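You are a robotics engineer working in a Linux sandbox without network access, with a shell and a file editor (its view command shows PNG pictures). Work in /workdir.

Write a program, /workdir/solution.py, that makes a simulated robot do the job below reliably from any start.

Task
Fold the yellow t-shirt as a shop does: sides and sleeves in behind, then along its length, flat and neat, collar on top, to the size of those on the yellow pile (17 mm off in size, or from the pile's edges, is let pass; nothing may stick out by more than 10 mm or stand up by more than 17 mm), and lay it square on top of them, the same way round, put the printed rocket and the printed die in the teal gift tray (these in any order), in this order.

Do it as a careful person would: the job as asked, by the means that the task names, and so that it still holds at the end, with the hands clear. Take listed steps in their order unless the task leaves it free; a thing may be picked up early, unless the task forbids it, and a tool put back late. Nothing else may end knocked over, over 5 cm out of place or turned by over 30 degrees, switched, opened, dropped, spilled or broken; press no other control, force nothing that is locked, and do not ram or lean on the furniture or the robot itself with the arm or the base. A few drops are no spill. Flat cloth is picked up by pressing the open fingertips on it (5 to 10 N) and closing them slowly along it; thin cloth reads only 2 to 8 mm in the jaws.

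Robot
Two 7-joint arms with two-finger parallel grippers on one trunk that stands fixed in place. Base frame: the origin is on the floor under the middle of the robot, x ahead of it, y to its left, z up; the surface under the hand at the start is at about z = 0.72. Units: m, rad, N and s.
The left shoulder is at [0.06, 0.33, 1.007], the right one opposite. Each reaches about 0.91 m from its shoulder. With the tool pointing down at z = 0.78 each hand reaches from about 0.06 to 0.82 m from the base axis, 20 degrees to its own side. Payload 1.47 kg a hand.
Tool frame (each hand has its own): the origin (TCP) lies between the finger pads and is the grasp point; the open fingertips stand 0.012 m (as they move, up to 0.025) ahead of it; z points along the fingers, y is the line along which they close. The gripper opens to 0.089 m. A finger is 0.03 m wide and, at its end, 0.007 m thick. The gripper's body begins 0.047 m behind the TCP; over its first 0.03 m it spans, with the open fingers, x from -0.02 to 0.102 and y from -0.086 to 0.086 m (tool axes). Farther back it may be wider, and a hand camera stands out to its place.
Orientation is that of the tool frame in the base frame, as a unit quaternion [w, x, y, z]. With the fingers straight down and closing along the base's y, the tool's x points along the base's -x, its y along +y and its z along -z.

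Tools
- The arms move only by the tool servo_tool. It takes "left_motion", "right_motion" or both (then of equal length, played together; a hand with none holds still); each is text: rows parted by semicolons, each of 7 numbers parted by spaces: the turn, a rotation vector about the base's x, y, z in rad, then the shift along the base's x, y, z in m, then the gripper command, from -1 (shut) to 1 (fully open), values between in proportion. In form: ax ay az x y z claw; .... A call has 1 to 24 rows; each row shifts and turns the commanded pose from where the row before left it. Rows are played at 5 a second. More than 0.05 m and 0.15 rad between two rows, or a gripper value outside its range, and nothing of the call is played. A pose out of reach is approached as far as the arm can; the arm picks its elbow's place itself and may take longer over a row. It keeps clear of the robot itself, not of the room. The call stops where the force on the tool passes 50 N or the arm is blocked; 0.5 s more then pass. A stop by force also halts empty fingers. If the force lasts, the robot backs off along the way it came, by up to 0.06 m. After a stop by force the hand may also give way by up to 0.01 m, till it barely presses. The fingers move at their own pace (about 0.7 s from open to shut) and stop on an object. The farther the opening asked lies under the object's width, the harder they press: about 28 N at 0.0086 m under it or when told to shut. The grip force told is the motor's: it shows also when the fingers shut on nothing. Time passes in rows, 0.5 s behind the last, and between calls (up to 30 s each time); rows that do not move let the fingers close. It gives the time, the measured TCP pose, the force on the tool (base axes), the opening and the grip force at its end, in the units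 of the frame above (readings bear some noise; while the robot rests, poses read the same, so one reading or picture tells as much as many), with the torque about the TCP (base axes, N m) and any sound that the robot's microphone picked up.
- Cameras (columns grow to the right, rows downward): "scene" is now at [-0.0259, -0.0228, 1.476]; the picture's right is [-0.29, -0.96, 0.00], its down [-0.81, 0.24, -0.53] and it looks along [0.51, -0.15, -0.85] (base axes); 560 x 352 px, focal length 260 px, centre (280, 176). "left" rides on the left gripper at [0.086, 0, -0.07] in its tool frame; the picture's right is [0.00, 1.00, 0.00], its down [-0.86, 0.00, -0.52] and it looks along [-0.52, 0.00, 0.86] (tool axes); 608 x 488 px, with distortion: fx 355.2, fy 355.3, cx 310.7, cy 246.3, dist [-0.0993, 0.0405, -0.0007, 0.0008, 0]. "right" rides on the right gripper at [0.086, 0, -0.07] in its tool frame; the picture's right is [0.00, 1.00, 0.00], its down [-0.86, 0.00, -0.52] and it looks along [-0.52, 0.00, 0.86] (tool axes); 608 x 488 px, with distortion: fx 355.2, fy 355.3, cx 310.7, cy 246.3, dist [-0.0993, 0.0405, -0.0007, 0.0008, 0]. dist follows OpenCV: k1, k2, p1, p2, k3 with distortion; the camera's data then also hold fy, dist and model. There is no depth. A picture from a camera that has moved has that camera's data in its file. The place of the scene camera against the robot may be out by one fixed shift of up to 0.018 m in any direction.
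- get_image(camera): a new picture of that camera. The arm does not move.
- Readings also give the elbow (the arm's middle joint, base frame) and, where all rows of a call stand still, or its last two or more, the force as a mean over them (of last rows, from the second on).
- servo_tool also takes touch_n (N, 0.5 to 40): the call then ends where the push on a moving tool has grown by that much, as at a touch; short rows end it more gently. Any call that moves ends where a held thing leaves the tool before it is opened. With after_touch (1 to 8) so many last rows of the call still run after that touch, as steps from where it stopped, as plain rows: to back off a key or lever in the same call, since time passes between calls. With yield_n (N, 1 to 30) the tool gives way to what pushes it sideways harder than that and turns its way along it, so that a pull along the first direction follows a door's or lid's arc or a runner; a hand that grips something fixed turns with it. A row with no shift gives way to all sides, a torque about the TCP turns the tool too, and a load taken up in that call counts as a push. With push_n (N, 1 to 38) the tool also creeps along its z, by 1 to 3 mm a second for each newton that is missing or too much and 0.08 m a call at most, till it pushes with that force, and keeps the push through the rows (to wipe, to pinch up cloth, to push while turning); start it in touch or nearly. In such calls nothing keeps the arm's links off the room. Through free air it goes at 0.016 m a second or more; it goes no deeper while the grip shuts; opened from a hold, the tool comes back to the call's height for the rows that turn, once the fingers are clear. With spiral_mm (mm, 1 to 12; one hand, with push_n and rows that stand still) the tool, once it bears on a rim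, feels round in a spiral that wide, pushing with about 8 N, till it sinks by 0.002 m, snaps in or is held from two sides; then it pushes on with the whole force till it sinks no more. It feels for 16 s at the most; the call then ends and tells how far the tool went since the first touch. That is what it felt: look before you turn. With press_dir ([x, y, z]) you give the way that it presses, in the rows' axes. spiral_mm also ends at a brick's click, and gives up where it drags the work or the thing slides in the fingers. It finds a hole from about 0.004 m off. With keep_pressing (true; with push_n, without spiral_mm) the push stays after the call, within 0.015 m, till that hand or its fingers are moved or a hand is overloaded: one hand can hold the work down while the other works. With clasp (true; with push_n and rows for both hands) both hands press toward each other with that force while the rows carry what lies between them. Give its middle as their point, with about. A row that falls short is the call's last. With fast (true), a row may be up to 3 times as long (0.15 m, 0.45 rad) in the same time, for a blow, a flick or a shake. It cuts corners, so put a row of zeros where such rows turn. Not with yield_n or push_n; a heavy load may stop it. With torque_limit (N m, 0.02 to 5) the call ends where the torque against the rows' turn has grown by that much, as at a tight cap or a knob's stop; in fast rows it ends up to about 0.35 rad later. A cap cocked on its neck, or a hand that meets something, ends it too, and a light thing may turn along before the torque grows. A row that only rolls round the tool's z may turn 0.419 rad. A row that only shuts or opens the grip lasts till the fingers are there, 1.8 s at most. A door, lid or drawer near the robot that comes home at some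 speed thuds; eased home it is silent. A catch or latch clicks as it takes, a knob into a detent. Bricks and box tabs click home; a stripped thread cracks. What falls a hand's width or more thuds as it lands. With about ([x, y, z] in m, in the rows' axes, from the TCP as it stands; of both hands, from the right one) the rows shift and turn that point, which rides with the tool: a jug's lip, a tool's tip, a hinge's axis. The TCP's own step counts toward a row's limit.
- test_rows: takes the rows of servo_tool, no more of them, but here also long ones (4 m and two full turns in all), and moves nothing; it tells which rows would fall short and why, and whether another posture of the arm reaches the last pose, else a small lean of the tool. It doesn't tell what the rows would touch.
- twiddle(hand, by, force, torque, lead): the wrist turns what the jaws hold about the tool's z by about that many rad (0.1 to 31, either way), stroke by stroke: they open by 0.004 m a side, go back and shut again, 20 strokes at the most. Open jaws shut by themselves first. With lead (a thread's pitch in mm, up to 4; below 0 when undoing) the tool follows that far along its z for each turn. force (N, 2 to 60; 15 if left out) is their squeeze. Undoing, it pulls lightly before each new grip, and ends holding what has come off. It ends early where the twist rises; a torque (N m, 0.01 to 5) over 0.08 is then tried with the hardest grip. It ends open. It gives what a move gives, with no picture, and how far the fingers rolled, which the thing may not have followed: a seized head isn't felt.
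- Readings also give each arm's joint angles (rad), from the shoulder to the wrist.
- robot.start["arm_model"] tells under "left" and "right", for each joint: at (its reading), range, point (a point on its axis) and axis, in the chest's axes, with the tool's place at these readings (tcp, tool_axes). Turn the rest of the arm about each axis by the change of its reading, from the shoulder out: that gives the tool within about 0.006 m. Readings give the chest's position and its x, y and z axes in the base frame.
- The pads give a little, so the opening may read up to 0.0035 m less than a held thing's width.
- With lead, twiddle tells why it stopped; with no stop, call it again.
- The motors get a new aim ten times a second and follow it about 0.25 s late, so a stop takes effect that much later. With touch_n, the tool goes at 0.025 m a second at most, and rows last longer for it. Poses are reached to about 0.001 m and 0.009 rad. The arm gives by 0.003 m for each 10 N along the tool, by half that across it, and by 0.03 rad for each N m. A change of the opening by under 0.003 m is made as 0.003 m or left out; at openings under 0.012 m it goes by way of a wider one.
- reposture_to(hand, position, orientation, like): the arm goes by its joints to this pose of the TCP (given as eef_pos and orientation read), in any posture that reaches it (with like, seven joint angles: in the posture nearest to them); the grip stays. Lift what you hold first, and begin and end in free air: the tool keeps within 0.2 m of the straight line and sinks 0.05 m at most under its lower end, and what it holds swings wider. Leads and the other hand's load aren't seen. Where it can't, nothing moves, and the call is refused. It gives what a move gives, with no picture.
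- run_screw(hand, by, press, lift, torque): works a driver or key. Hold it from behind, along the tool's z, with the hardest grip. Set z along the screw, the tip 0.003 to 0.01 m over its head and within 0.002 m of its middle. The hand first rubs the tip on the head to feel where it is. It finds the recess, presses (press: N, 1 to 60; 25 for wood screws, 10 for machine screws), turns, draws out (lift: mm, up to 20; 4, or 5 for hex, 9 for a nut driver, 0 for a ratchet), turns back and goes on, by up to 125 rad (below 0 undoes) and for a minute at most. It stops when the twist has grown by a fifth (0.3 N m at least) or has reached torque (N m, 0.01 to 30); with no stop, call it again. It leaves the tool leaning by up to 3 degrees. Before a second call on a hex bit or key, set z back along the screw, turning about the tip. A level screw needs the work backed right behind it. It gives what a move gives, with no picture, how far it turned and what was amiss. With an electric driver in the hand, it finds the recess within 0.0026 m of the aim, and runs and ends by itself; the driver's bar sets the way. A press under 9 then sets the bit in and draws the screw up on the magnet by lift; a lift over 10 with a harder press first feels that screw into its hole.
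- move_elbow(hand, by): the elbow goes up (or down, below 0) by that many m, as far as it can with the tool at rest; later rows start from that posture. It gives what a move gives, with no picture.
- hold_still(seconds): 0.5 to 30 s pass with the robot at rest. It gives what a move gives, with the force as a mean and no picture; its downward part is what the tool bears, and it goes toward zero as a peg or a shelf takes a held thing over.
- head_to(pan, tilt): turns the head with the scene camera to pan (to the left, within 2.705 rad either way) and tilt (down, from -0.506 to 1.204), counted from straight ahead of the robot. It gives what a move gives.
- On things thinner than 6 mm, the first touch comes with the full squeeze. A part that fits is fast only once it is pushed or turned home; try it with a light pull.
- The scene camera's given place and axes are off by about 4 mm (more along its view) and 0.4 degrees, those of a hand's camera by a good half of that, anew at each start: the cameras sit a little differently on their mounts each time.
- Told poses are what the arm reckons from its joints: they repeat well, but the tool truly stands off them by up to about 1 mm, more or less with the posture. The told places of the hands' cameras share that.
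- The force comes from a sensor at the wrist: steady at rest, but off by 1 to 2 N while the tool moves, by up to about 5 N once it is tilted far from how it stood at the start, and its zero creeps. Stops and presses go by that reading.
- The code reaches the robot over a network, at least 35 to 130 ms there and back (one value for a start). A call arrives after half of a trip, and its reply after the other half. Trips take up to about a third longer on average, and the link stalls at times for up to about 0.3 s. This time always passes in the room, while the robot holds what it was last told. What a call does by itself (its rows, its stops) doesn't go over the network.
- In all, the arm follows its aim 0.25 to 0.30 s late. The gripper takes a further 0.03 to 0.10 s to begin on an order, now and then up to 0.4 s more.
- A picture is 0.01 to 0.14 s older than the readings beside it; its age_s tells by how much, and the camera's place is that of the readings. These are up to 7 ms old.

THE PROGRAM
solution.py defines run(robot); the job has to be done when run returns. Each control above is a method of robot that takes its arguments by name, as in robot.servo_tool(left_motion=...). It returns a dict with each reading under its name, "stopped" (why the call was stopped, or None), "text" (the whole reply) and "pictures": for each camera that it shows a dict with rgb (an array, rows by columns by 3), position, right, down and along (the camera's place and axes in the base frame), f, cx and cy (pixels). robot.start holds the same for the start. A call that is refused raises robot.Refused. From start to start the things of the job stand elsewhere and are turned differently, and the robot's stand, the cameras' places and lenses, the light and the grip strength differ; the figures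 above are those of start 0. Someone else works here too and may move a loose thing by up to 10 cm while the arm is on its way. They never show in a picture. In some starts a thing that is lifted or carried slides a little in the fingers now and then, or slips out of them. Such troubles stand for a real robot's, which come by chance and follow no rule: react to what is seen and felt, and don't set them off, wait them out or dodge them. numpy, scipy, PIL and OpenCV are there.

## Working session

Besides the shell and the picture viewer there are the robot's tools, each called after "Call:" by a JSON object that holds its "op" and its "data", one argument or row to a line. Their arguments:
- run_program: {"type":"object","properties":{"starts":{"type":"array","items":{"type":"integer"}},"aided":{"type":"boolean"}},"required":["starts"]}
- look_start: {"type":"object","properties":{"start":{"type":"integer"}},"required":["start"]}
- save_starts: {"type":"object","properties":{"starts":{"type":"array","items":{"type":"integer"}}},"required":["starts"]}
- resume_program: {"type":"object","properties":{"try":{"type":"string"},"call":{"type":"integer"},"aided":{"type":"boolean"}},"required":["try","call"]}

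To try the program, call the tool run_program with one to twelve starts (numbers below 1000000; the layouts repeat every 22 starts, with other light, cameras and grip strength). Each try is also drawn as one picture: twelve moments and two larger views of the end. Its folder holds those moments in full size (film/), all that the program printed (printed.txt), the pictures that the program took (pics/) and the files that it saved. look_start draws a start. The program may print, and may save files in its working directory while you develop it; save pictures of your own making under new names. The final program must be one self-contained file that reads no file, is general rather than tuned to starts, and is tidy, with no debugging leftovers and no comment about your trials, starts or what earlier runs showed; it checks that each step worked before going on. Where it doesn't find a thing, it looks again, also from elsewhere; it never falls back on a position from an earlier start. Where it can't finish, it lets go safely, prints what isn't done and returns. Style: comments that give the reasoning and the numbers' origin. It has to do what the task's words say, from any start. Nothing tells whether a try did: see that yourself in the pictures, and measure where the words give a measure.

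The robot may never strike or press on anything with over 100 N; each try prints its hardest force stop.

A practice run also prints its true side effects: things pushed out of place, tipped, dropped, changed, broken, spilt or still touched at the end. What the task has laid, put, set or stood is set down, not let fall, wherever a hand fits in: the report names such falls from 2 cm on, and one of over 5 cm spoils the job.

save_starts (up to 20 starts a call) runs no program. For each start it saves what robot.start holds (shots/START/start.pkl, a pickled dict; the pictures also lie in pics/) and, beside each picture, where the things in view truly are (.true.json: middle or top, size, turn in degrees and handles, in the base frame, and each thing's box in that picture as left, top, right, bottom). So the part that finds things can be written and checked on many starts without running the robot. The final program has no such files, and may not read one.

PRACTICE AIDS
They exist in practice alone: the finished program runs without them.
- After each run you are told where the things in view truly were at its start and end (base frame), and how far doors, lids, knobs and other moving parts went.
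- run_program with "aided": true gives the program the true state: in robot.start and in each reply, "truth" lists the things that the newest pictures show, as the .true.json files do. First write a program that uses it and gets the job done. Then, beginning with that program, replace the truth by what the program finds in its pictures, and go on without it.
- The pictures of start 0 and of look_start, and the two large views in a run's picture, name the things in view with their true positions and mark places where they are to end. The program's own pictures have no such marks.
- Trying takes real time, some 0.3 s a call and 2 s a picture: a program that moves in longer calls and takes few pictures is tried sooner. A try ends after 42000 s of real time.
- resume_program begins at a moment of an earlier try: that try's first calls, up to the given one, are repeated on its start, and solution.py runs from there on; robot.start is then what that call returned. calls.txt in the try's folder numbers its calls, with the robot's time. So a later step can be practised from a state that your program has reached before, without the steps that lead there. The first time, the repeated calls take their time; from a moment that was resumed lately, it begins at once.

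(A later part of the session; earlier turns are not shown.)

```bash
cd /workdir; sed -n 441,880p src/c_steps.py
```

```text
    if max(abs(box[2] - PILE_LENGTH), abs(box[3] - PILE_WIDTH)) > 0.045:
        raise Trouble('the shirt is not folded to the size of those on the pile')
    return outline, box


def gap_to_box(points, middle, axis, length, width):
    """How far the nearest of the points is outside the rectangle; below 0 inside."""
    gaps = abs((points - middle) @ np.stack([axis, left_of(axis)], 1)) - (length / 2, width / 2)
    return float((np.linalg.norm(np.maximum(gaps, 0), axis=1) + np.minimum(gaps.max(1), 0)).min())


def misfit(hand, q):
    """By how much the pose is too far for the arm, and by how much too near."""
    distance = wrist_distance(hand, q)
    return max(0.0, distance - WRIST_FARTHEST), max(0.0, WRIST_NEAREST + 0.015 - distance)


SPLAY = 0.15                # hands a folded shirt's width apart lean out, or the one would meet the other's camera


def laying(pile, length, stub=0.05, skew=0.0):
    """The hands' way over the pile, for a shirt held `stub` from its open end.

    The fold hangs down behind the pile's edge, which sweeps it back as the hands go on: set straight
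    down, it would tuck under. The last stretch is low and draws the shirt straight.
    """
    facing = np.sign(pile.collar[0])
    angle = azimuth(left_of(pile.collar) * -facing) - skew * facing
    hang, edge, end = length - stub + 0.005, -PILE_LENGTH / 2, length / 2 - stub
    return [(pile.middle + pile.collar * ahead, PILE_TOP + height, angle, -pile.collar * lean, SPLAY)
            for ahead, height, lean in ((edge - 0.02, hang + 0.03, 0.15), (edge - 0.02, hang - 0.017, 0.15),
                                        (edge + 0.035, hang - 0.027, 0.15), (edge + 0.09, hang - 0.075, 0.15),
                                        (end - 0.04, 0.05, 0.2), (end, 0.02, 0.3))]


def stations_for(pile, length, edge):
    """Places for the pile where both hands can lay the shirt on it, each with its cost, the best first."""
    facing = np.sign(pile.collar[0])
    found = []
    for angle in np.radians(np.arange(-10, 26, 7)):
        for x in np.arange(max(0.41, edge + 0.135), 0.55, 0.02):
            for y in np.arange(-0.48, -0.27, 0.015):
                place = Pile(vec(x, y), unit(angle) * facing)
                cost = 0.04 * abs(wrap(azimuth(place.collar) - azimuth(pile.collar))) + 0.03 * norm(place.middle - pile.middle)
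                way = laying(place, length)
                for (middle, height, line, lean, splay), weight in ((way[0], 0.4), (way[-1], 1.0)):
                    for hand, sign in ((INNER, -1), (OUTER, 1)):
                        q = pose(middle + sign * 0.075 * unit(line), height, 0, lean - sign * splay * unit(line))
                        cost += weight * sum(misfit(hand, q))
                found.append((cost, place))
    return sorted(found, key=lambda pair: pair[0])


def towing(hitch, heading, goal, slip, pull):
    """Places and headings of the fold's middle that turn the folded shirt like a trailer.

    A 0.18 by 0.22 plate that is pulled sideways at one end turns about a point 0.17 from that end
    (its centre of percussion). The pull is `slip` off its heading; a straight one smooths it at the end.
    """
    step = (heading - goal) / 8
    path = []
    for _ in range(8):
        hitch = hitch + unit(heading - step / 2 - slip) * 0.17 * step / np.sin(slip)
        heading -= step
        path.append((hitch, heading))
    return path + [(hitch + unit(goal) * pull, goal)]


def plan_swing(box, pile, obstacles, edge):
    """How to tow the folded shirt so that its open end faces the robot, and where the pile then goes."""
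    middle, to_fold, length, width = box
    stations = stations_for(pile, length, edge)
    behind = length / 2 - 0.02
    plans = []
    for slip in np.radians((60, 68, 76, 84)):
        for goal in np.radians((0, 12, 24)):
            for pull in np.arange(0.03, 0.17, 0.02):
                path = towing(middle + to_fold * behind, azimuth(to_fold), goal, slip, pull)
                boxes = [(hitch - unit(heading) * behind, unit(heading), length, width) for hitch, heading in path]
                crowding = sum(max(0.0, ROOM[name] - 0.015 - min(gap_to_box(outline[::3], *box) for box in boxes))
                               for name, outline in obstacles.items())
                end, ahead = boxes[-1][:2]
                cost = 20 * crowding + 0.02 * (slip + goal + pull) + strain(OUTER, path[-1][0])
                for hand, side in ((INNER, 1), (OUTER, -1)):
                    corner = end - ahead * (length / 2 - 0.035) + left_of(ahead) * 0.075 * side
                    cost += 2 * sum(misfit(hand, pose(corner, 0.01, 0, ahead * 0.1)))
                # The fingers need 0.03 more before the open end.
                taken = rectangle(end - ahead * 0.015, ahead, length + 0.03, width)
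                for extra, station in stations:
                    if gap_to_box(taken, station.middle, station.collar, pile.length, pile.width) > 0.035:
                        plans.append((cost + extra, path, station))
                        break
    if not plans:
        raise Trouble('there is no room for the pile beside the folded shirt')
    return min(plans, key=lambda plan: plan[0])[1:]


def swing_round(rig, outline, box, path):
    """Tows the folded shirt by the middle of its fold; gives where it then lies, and the way of its fold."""
    middle, to_fold, length, _ = box
    lane = middle @ left_of(to_fold)
    edge = to_fold * span(outline, to_fold, lane)[1] + left_of(to_fold) * lane
    grip = edge_grip(OUTER, edge, -to_fold, 0.03, azimuth(to_fold) - PI / 2, layers=4, tilt=0.25)
    hover(rig, grip)
    pinch(rig, grip, wanted=3.5)
    q = rig.aim[OUTER]
    carry(rig, {OUTER: [pose(hitch, 0.016, q[3] + heading - azimuth(to_fold), -0.15 * unit(heading))
                        for hitch, heading in path]}, step=0.02)
    hitch, heading = path[-1]
    let_go(rig, {OUTER: unit(heading)})
    return hitch - unit(heading) * (length / 2 - 0.02), unit(heading)


CLEAR = 0.014               # between the pile and the fingers as they come down


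class Push:
    """Pushing the pile at its foot with both open fingers, on one of its four sides (0: behind the
    fold, counted to the left). It goes `distance` and turns by `turn` on the way."""

    def __init__(self, pile, side, distance, turn):
        self.pile, self.side, self.distance, self.turn = pile, side, distance, turn
        self.heading = azimuth(pile.collar) + side * PI / 2
        self.half = (pile.width if side % 2 else pile.length) / 2 + 0.005       # the outline is of its rounded top
        self.inward = unit(self.heading)[1] > 0.5
        # The camera is on the side away from the shoulder, which rises when the hand leans for reach.
        # Pushing inward, it only may stand out behind if the hand leans far over the pile anyway.
        self.camera_behind = False
        start = self.pose(0, CLEAR)
        self.camera_behind = bool(start[4:6] @ unit(self.heading) < -0.2 if self.inward else
                                  unit(self.heading + turn / 2) @ (start[:2] - SHOULDER[OUTER]) < 0)

    def pile_at(self, part):
        return Pile(self.pile.middle + unit(self.heading + self.turn * part / 2) * self.distance * part,
                    unit(azimuth(self.pile.collar) + self.turn * part), self.pile.length, self.pile.width)

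    def pose(self, part, back=0.0):
        way, midway = unit(self.heading + self.turn * part), self.heading + self.turn / 2
        xy = self.pile_at(part).middle - way * (self.half + 0.014 + back)      # half a finger's width behind
        # Leading with their tips, the fingers push the lowest shirt, which is 21 mm thick, and the hand
        # stays over the shirt on top. From outside they lean less, as furniture stands by the table.
        q = pose(xy, 0.004 - (TIP_NARROW - TIP_WIDE), 0, way * (0.08 if self.inward else 0.15), OPEN)
        if self.inward and self.camera_behind:
            q[4:6] = way * min(0.08, 4 * self.distance * part - 0.45)
        q = within_reach(OUTER, q, way)
        lean = q[4:6] @ way
        q[3] = yaw_for(OUTER, xy, midway + PI * self.camera_behind) + self.turn * (part - 0.5)
        return shifted(q, way * (lean * (TIP_NARROW - TIP_WIDE) + min(0.0, lean) * (0.03 if back > 0 else 0.012)),
                       up=0.015 * abs(np.sin(lean)) + (TIP_NARROW - TIP_WIDE) * (1 - np.cos(lean)))

    def cost(self, obstacles):
        total = 0.02 + 0.05 * self.distance + 0.2 * max(0.0, abs(self.turn) - 0.05 - 4 * self.distance)
        for q in (self.pose(0, CLEAR), self.pose(1)):
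            # Fingers that trail their tips push the upper shirt first.
            total += 20 * max(0.0, misfit(OUTER, q)[0] - 0.008) + 0.3 * max(0.0, 0.05 - q[4:6] @ unit(self.heading)) + 0.1 * max(0.0, norm(q[4:6]) - 0.15)
            total += 20 * max(0.0, 0.008 - gap_to_box(obstacles, q[:2], unit(self.heading), 0.03, 0.11))
        gap = min(gap_to_box(obstacles, pile.middle, pile.collar, pile.length, pile.width)
                  for pile in map(self.pile_at, (0.25, 0.5, 0.75, 1)))
        return total + 20 * max(0.0, 0.02 - gap)


def plan_pushes(pile, goal, obstacles, bounds):
    """Up to three pushes, sideways, lengthwise and sideways, that take the pile to the goal."""
    turn = wrap(azimuth(goal.collar) - azimuth(pile.collar))
    plans = []
    for fixed, value in [(2, 0.0)] + [(0, first) for first in np.arange(-15, 16) * 0.02]:
        lengths = vec(1, 1, 1)
        for _ in range(6):      # each push takes the share of the turn that its length is of the whole way
            shares = (abs(lengths) + 1e-6) / (abs(lengths) + 1e-6).sum()
            angles = azimuth(pile.collar) + turn * (np.cumsum(shares) - shares / 2) + (PI / 2, 0, PI / 2)
            lengths = np.linalg.solve([np.cos(angles), np.sin(angles), np.eye(3)[fixed]], [*(goal.middle - pile.middle), value])
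        pushes, at, cost = [], pile, 0.0
        for length, share, side in zip(lengths, shares, (1, 0, 1)):
            push = Push(at, side + 2 * (length < 0), abs(length), turn * share)
            at = push.pile_at(1)
            if push.distance > max(0.003, min(0.012, 0.1 * abs(lengths).max())):
                pushes.append(push)
                cost += push.cost(obstacles) + 20 * np.maximum(bounds - at.middle, 0).sum()
        plans.append((cost, pushes))
    return min(plans, key=lambda plan: plan[0])


def slide_pile(rig, pile, goal, obstacles, bounds, tolerance, height):
    """Pushes the pile to the goal, looking after each push; gives where it then stands."""
    slack = np.zeros(4)     # for each side, by how much the last push there fell short
    for _ in range(8):
        if norm(goal.middle - pile.middle) < tolerance and abs(wrap(azimuth(goal.collar) - azimuth(pile.collar))) < 9 * tolerance:
            break
        cost, pushes = plan_pushes(pile, goal, obstacles, bounds)
        if not pushes or (cost > 0.12 and norm(goal.middle - pile.middle) < tolerance + 0.008):
            break
        push = pushes[0]
        for back in (CLEAR, 2 * CLEAR, 3 * CLEAR):
            start = push.pose(0, back)
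            rig.travel({OUTER: start})
            rig.move({OUTER: shifted(start, up=0.06)})
            if not rig.move({OUTER: start}, step=0.03, touch_n=6):
                break
        else:
            raise Trouble('the hand finds no room behind the pile')
        rig.move({OUTER: [push.pose(0, 0.006)] + [push.pose(i / 4, -slack[push.side]) for i in range(5)]
                  + [push.pose(1, 0.015)]}, step=0.02)
        rig.rise(OUTER, to=0.15)
        expected = push.pile_at(1)
        seen = see_pile(rig, expected.middle, expected.collar, height)
        slack[push.side] += np.clip((expected.middle - seen.middle) @ unit(push.heading + push.turn), -0.012, 0.012)
        pile = seen
    return pile


def lay_on_pile(rig, box, pile):
    """Lays the folded shirt on the pile, fold first. Going toward the pile's collar brings its collar on top."""
    outline, (middle, ahead, length, _) = see_folded(rig, *box[:2])
    left, tip = left_of(ahead), (outline @ ahead).min()
    # Pinches on the open end lock every layer, if they go 18 mm past the end of the shorter half.
    # The fold takes up 9 mm of the shirt's length.
    depth = np.clip(2 * length + 0.009 - SHIRT_LENGTH + 0.018, 0.048, 0.064)
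    # Both cameras face outward: facing inward, the inner one would end under its forearm.
    pair = take_corners(rig, outline, ahead, depth, dict.fromkeys(HANDS, azimuth(-left)), 7, 0.38, wanted=5.3, fewest=3.5)
    pair.half += 0.002
    back = [(pair.middle + ahead * 0.025, 0.08, pair.angle, ahead * 0.2, SPLAY),
            (pair.middle - ahead * 0.012, 0.02, pair.angle, -ahead * 0.3, SPLAY)]

    def give_back(why):
        carry(rig, pair.paths(*back), step=0.025)
        let_go(rig, {hand: -ahead for hand in HANDS})
        raise Missed(why)

    carry(rig, pair.paths(back[0]), step=0.03)
    for hand, side in ((INNER, 1), (OUTER, -1)):
        corner = ahead * (tip + 0.025) + left * (pair.middle @ left + side * pair.half)
        if yellow_share(rig.picture(hand), corner, ahead, 0.016, 0.02) > 0.5:
            give_back('a layer of the folded shirt stayed on the table')

    # The hands get the same place on the pile as they have on the shirt.
    inward = left_of(pile.collar) * np.sign(pile.collar[0])
    way = laying(Pile(pile.middle + inward * ((pair.middle - middle) @ left), pile.collar), length,
                 pair.middle @ ahead - tip, wrap(pair.angle - azimuth(-left)))
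    over, clear = way[0][:2]
    lifted = pair.middle + ahead * 0.11
    rising = [(lifted, clear - 0.04, pair.angle, NO_LEAN, SPLAY),
              (lifted + 0.2 * (over - lifted), clear, pair.angle, NO_LEAN, SPLAY)]
    carry(rig, pair.paths(*rising, way[0]), step=0.03, aside=inward)
    # Seen slantwise from here, the print of a pile that nobody has moved is within 8 mm of its place.
    mark = print_of(rig.picture(OUTER), rectangle(pile.middle, pile.collar, PILE_LENGTH, PILE_WIDTH), PILE_TOP - 0.008)
    if mark is None or norm(mark - pile.mark) > 0.02:
        carry(rig, pair.paths(*rising[::-1]), step=0.03, aside=inward)
        give_back('the pile does not stand where it was seen')
    carry(rig, pair.paths(*way[1:3]), step=0.025, aside=inward)
    carry(rig, pair.paths(*way[3:]), step=0.025, aside=inward)
    let_go(rig, {hand: pile.collar for hand in HANDS})


def press_flat(rig, pile):
    """Pats down the fold and the sleeves under the chest, four fingertip places across."""
    for ahead, aside in ((-0.085, -0.022), (-0.085, 0.022), (0.0, 0.022), (0.0, -0.022)):
        xy = pile.middle + pile.collar * ahead + left_of(pile.collar) * aside
        yaw = yaw_for(OUTER, xy, azimuth(pile.collar * np.sign(pile.collar[0])))
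        over = within_reach(OUTER, pose(xy, PILE_TOP + 0.04, yaw, gap=OPEN), pile.collar)
        if rig.aim[OUTER][2] > over[2] + 0.02:
            rig.travel({OUTER: over, INNER: rig.parked(INNER)})
        rig.move({OUTER: over})
        rig.move({OUTER: shifted(over, up=-0.05)}, step=0.01, touch_n=8)
        rig.move({OUTER: over})


def onto_pile(rig, layout, middle, along):
    """Brings shirt and pile together where both hands reach them, then puts the pile back."""
    outline, box = see_folded(rig, middle, -along)
    home = see_pile(rig, layout.pile.mean(0))
    path, station = plan_swing(box, home, layout.obstacles(), layout.edge)
    outline, box = see_folded(rig, *attempt(swing_round, rig, outline, box, path))
    things = np.concatenate(list(layout.things.values()))
    # The pile's middle stays well on the table.
    bounds = vec(layout.edge + 0.07, min(home.middle[1], -0.6) - 0.01)
    pile = home

    def fetch_and_lay():
        nonlocal pile
        pile = see_pile(rig, pile.middle, pile.collar)
        pile = slide_pile(rig, pile, station, np.concatenate([outline, things]), bounds, 0.015, PILE_TOP - 0.008)
        # Pushing may have shifted the shirts on each other; the print tells where the top one is.
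        to_middle = home.middle - home.mark
        top = Pile(pile.mark + norm(to_middle) * unit(azimuth(to_middle) + azimuth(pile.collar) - azimuth(home.collar)),
                   pile.collar, mark=pile.mark)
        lay_on_pile(rig, box, top)
        press_flat(rig, top)

    try:
        attempt(fetch_and_lay)
    except Trouble:
        put_down(rig)
        slide_pile(rig, see_pile(rig, pile.middle, pile.collar), home, things, bounds, 0.015, PILE_TOP - 0.008)
        raise
    # The outline is now that of the third shirt, 20 mm higher.
    laid = see_pile(rig, pile.middle, pile.collar, PILE_TOP + 0.012)
    back = slide_pile(rig, laid, home, things, bounds, 0.005, PILE_TOP + 0.012)
    if max(laid.length - PILE_LENGTH, laid.width - PILE_WIDTH, norm(laid.mark - pile.mark)) > 0.03:
        raise Trouble('the shirt does not lie square on the pile')
    if norm(back.middle - home.middle) > 0.05:
        raise Trouble('the pile is not back in its place')


# ------------------------------------------------------------------------- the rocket and the die

TRAY_FLOOR, TRAY_RIM = 0.004, 0.03


def thickest_part(outline):
    """The middle of the greatest circle inside the outline: the rocket's body, without its fins."""
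    corner = outline.min(0) - 0.002
    mask = cv2.fillPoly(np.zeros((300, 300), np.uint8), [((outline - corner) / 0.0005).astype(np.int32)], 1)
    depth = cv2.distanceTransform(mask, cv2.DIST_L2, 5)
    rows, columns = np.nonzero(depth > 0.85 * depth.max())
    return corner + 0.0005 * vec(columns.mean(), rows.mean())


def plan_grip(name, outline, others):
    """The open hand's pose round the thing, and how wide that is between the fingers. The hand opens
    wide and takes it by the middle, unless something else leaves no room for that."""
    middle, axis, length, width = box_of(outline, unit(0))
    # The die measures 0.028. The rocket is 0.062 long, and its body is 0.024 thick.
    if name == 'die':
        height, holds = 0.008, [(middle, azimuth(axis) + i * PI / 2, 0.028) for i in range(4)]
    elif max(length, width) > 0.052:        # it lies on its side: take it across, else by nose and tail
        heading, body = azimuth(axis if length > width else left_of(axis)), thickest_part(outline)
        height, holds = 0.005, [(middle, heading + i * PI / 2, 0.062) if i % 2 else (body, heading + i * PI / 2, 0.024)
                                for i in range(4)]
    else:                                   # it stands: the fingertips stay above its fins
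        body = thickest_part(outline)
        height, holds = 0.022, [(body, i * PI / 6, 0.024) for i in range(12)]

    def cost(grip):
        xy, heading, size, spare, off = grip
        room = gap_to_box(others, xy, unit(heading), FINGER_WIDTH, size + spare + 2 * FINGER_END + 0.006)
        return (5 * max(0.0, 0.008 - room) + 0.002 * abs(wrap(heading - azimuth(xy - SHOULDER[INNER])))
                + 0.6 * size - 0.4 * spare + 1.5 * abs(off))

    xy, heading, size, spare, _ = min(((xy + unit(heading) * off, heading, size, spare, off) for xy, heading, size in holds
                                       for spare in (0.032, 0.016) for off in (0, -0.006, 0.006)), key=cost)
    q = pose(xy, height, yaw_for(INNER, xy, heading), gap=min(OPEN, size + spare))
    q = within_reach(INNER, q, unit(heading))
    return shifted(q, up=FINGER_WIDTH / 2 * norm(q[4:6])), size


def put_in_tray(rig, name, outline, tray, other):
    """Carries the thing low over the table and sets it down in the half of the tray away from the other."""
    def carry_to(q):
        """Whatever is gripped reads over 0.02."""
        if rig.holds(INNER, 0.012):
            rig.move({INNER: q}, step=0.03)
        if not rig.holds(INNER, 0.012):
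            rig.move({INNER: shifted(rig.aim[INNER], up=0.03, gap=0.05)})
            raise Missed(f'the {name} is not in the fingers')

    grip, size = plan_grip(name, outline, np.concatenate([tray, other]))
    over = shifted(grip, height=0.085)
    rig.travel({INNER: over})
    rig.move({INNER: over})
    # Someone may have moved it while the hand was on its way.
    if not any(norm(seen.mean(0) - outline.mean(0)) < 0.015 for seen in sightings(rig.picture(INNER), name)):
        raise Missed(f'the {name} does not stand where it was seen')
    if rig.move({INNER: grip}, step=0.02, touch_n=5):
        raise Missed(f'the fingers met something on their way down to the {name}')
    rig.move({INNER: shifted(grip, gap=size + 0.008)})
    grip = shifted(grip, gap=0)
    rig.move({INNER: grip}, rows=4)
    width = rig.read(INNER, 'opening')

    # The tray is 0.14 by 0.10 inside; the thing keeps 8 mm from its end.
    middle, axis, length, breadth = box_of(tray, unit(0))
    axis = axis if length > breadth else left_of(axis)
    radius = np.linalg.norm(outline - grip[:2], axis=1).max()
    spot = middle - axis * min(0.036, 0.062 - radius) * np.sign((other.mean(0) - middle) @ axis)
    # The jaws open across the tray, where there is room for them.
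    heading = azimuth(axis * np.sign(axis @ (spot - SHOULDER[INNER])))
    turn = yaw_for(INNER, spot, heading) - grip[3]
    lean = unit(azimuth(grip[4:6]) + turn) * norm(grip[4:6])
    down = within_reach(INNER, shifted(grip, spot - grip[:2], up=TRAY_FLOOR, turn=turn, lean=lean), unit(heading))
    # The rocket goes first, so neither has to pass over anything higher than the rim, or can fall far.
    lift = TRAY_RIM + 0.015
    carry_to(shifted(grip, up=lift))
    carry_to(shifted(down, up=lift - TRAY_FLOOR))
    if not lies_there(rig.picture(INNER), 'tray', tray, TRAY_RIM / 2, spot):
        down = grip
        carry_to(shifted(down, up=lift))
    carry_to(shifted(down, up=0.02))
    rig.move({INNER: shifted(down, up=-0.006)}, step=0.005, touch_n=2.5)
    rig.move({INNER: shifted(rig.aim[INNER], up=0.001, gap=min(OPEN, width + 0.018))}, rows=4)
    rig.move({INNER: shifted(rig.aim[INNER], height=0.09)}, step=0.025)


def fill_tray(rig, layout):
    """Looks at all three things before each go, and ends when it sees both in the tray."""
    places = {name: outline.mean(0) for name, outline in layout.things.items()}
    why = 'it does not stay there'
    for _ in range(10):
        outlines = {name: find(rig, name, places[name]) for name in ('die', 'rocket', 'tray')}
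        places = {name: outline.mean(0) for name, outline in outlines.items()}
        outside = [name for name in ('rocket', 'die') if depth_inside(outlines['tray'], places[name]) < 0.012]
        if not outside:
            return
        name, other = ('rocket', 'die') if 'rocket' in outside else ('die', 'rocket')
        try:
            put_in_tray(rig, name, outlines[name], outlines['tray'], outlines[other])
            places[name] = rig.aim[INNER][:2]
        except Missed as missed:
            why = missed
    raise Trouble(f'the {name} was not seen in the tray: {why}')


# ------------------------------------------------------------------------------------ the job

def attempt(step, *arguments):
    """Gives a step that can be tried again three tries."""
    for _ in range(2):
        try:
            return step(*arguments)
        except Missed:
            continue
    return step(*arguments)


def run(robot):
    rig = Rig(robot)
    to_do = ['folding the shirt', 'laying it on the pile', 'putting the rocket and the die in the tray']
    try:
        layout, *place = attempt(turn_over, rig)
        for fold in (fold_second_side, fold_in_length):
            place = attempt(fold, rig, *place, not layout.shirt.collar_far)
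        to_do.pop(0)
        onto_pile(rig, layout, *place)
        to_do.pop(0)
        fill_tray(rig, layout)
    except Exception as trouble:        # whatever it was, nothing may be left hanging from the hands
        print(f'Not done: {", ".join(to_do)} ({trouble}).')
        try:
            put_down(rig)
        except (Trouble, robot.Refused) as stuck:
            print(f'The hands could not be cleared ({stuck}).')
```

```bash
cd /workdir; ls runs | tail -30; ls tmp
```

```text
014_start51
014_start60
014_start63
014_start9
015_start18
016_start22
017_start1
017_start2
017_start20
017_start27
017_start28
017_start37
017_start38
017_start4
017_start47
017_start54
017_start56
017_start8
018_start105
018_start107
018_start114
018_start121
018_start124
018_start131
018_start71
018_start73
018_start75
018_start79
018_start88
018_start89
a.png
b.png
bench.py
bench2.py
c_steps_r011.py
c_steps_r013.py
c_steps_r014.py
c_steps_r017.py
callno.py
cat.py
det.py
det2.py
edge_test.py
edge_view.py
endm.py
fin.py
final.py
fing.py
geo.py
hem.py
hm.py
lat.py
left.py
lies.py
lies2.py
lint.py
m.py
m0.png
m18.png
m9.png
main.py
main_r007.py
mock.py
mock_start1
mock_start2
mock_start20
mock_start37
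mock_start38
mock_start56
mont.py
mont2.py
o.png
o2.png
op3.py
op3b.py
outl.py
ov.py
pf.py
pin.py
plan_test.py
sol_r009.py
sumry.py
t.png
tab.py
tv.py
x10.py
```

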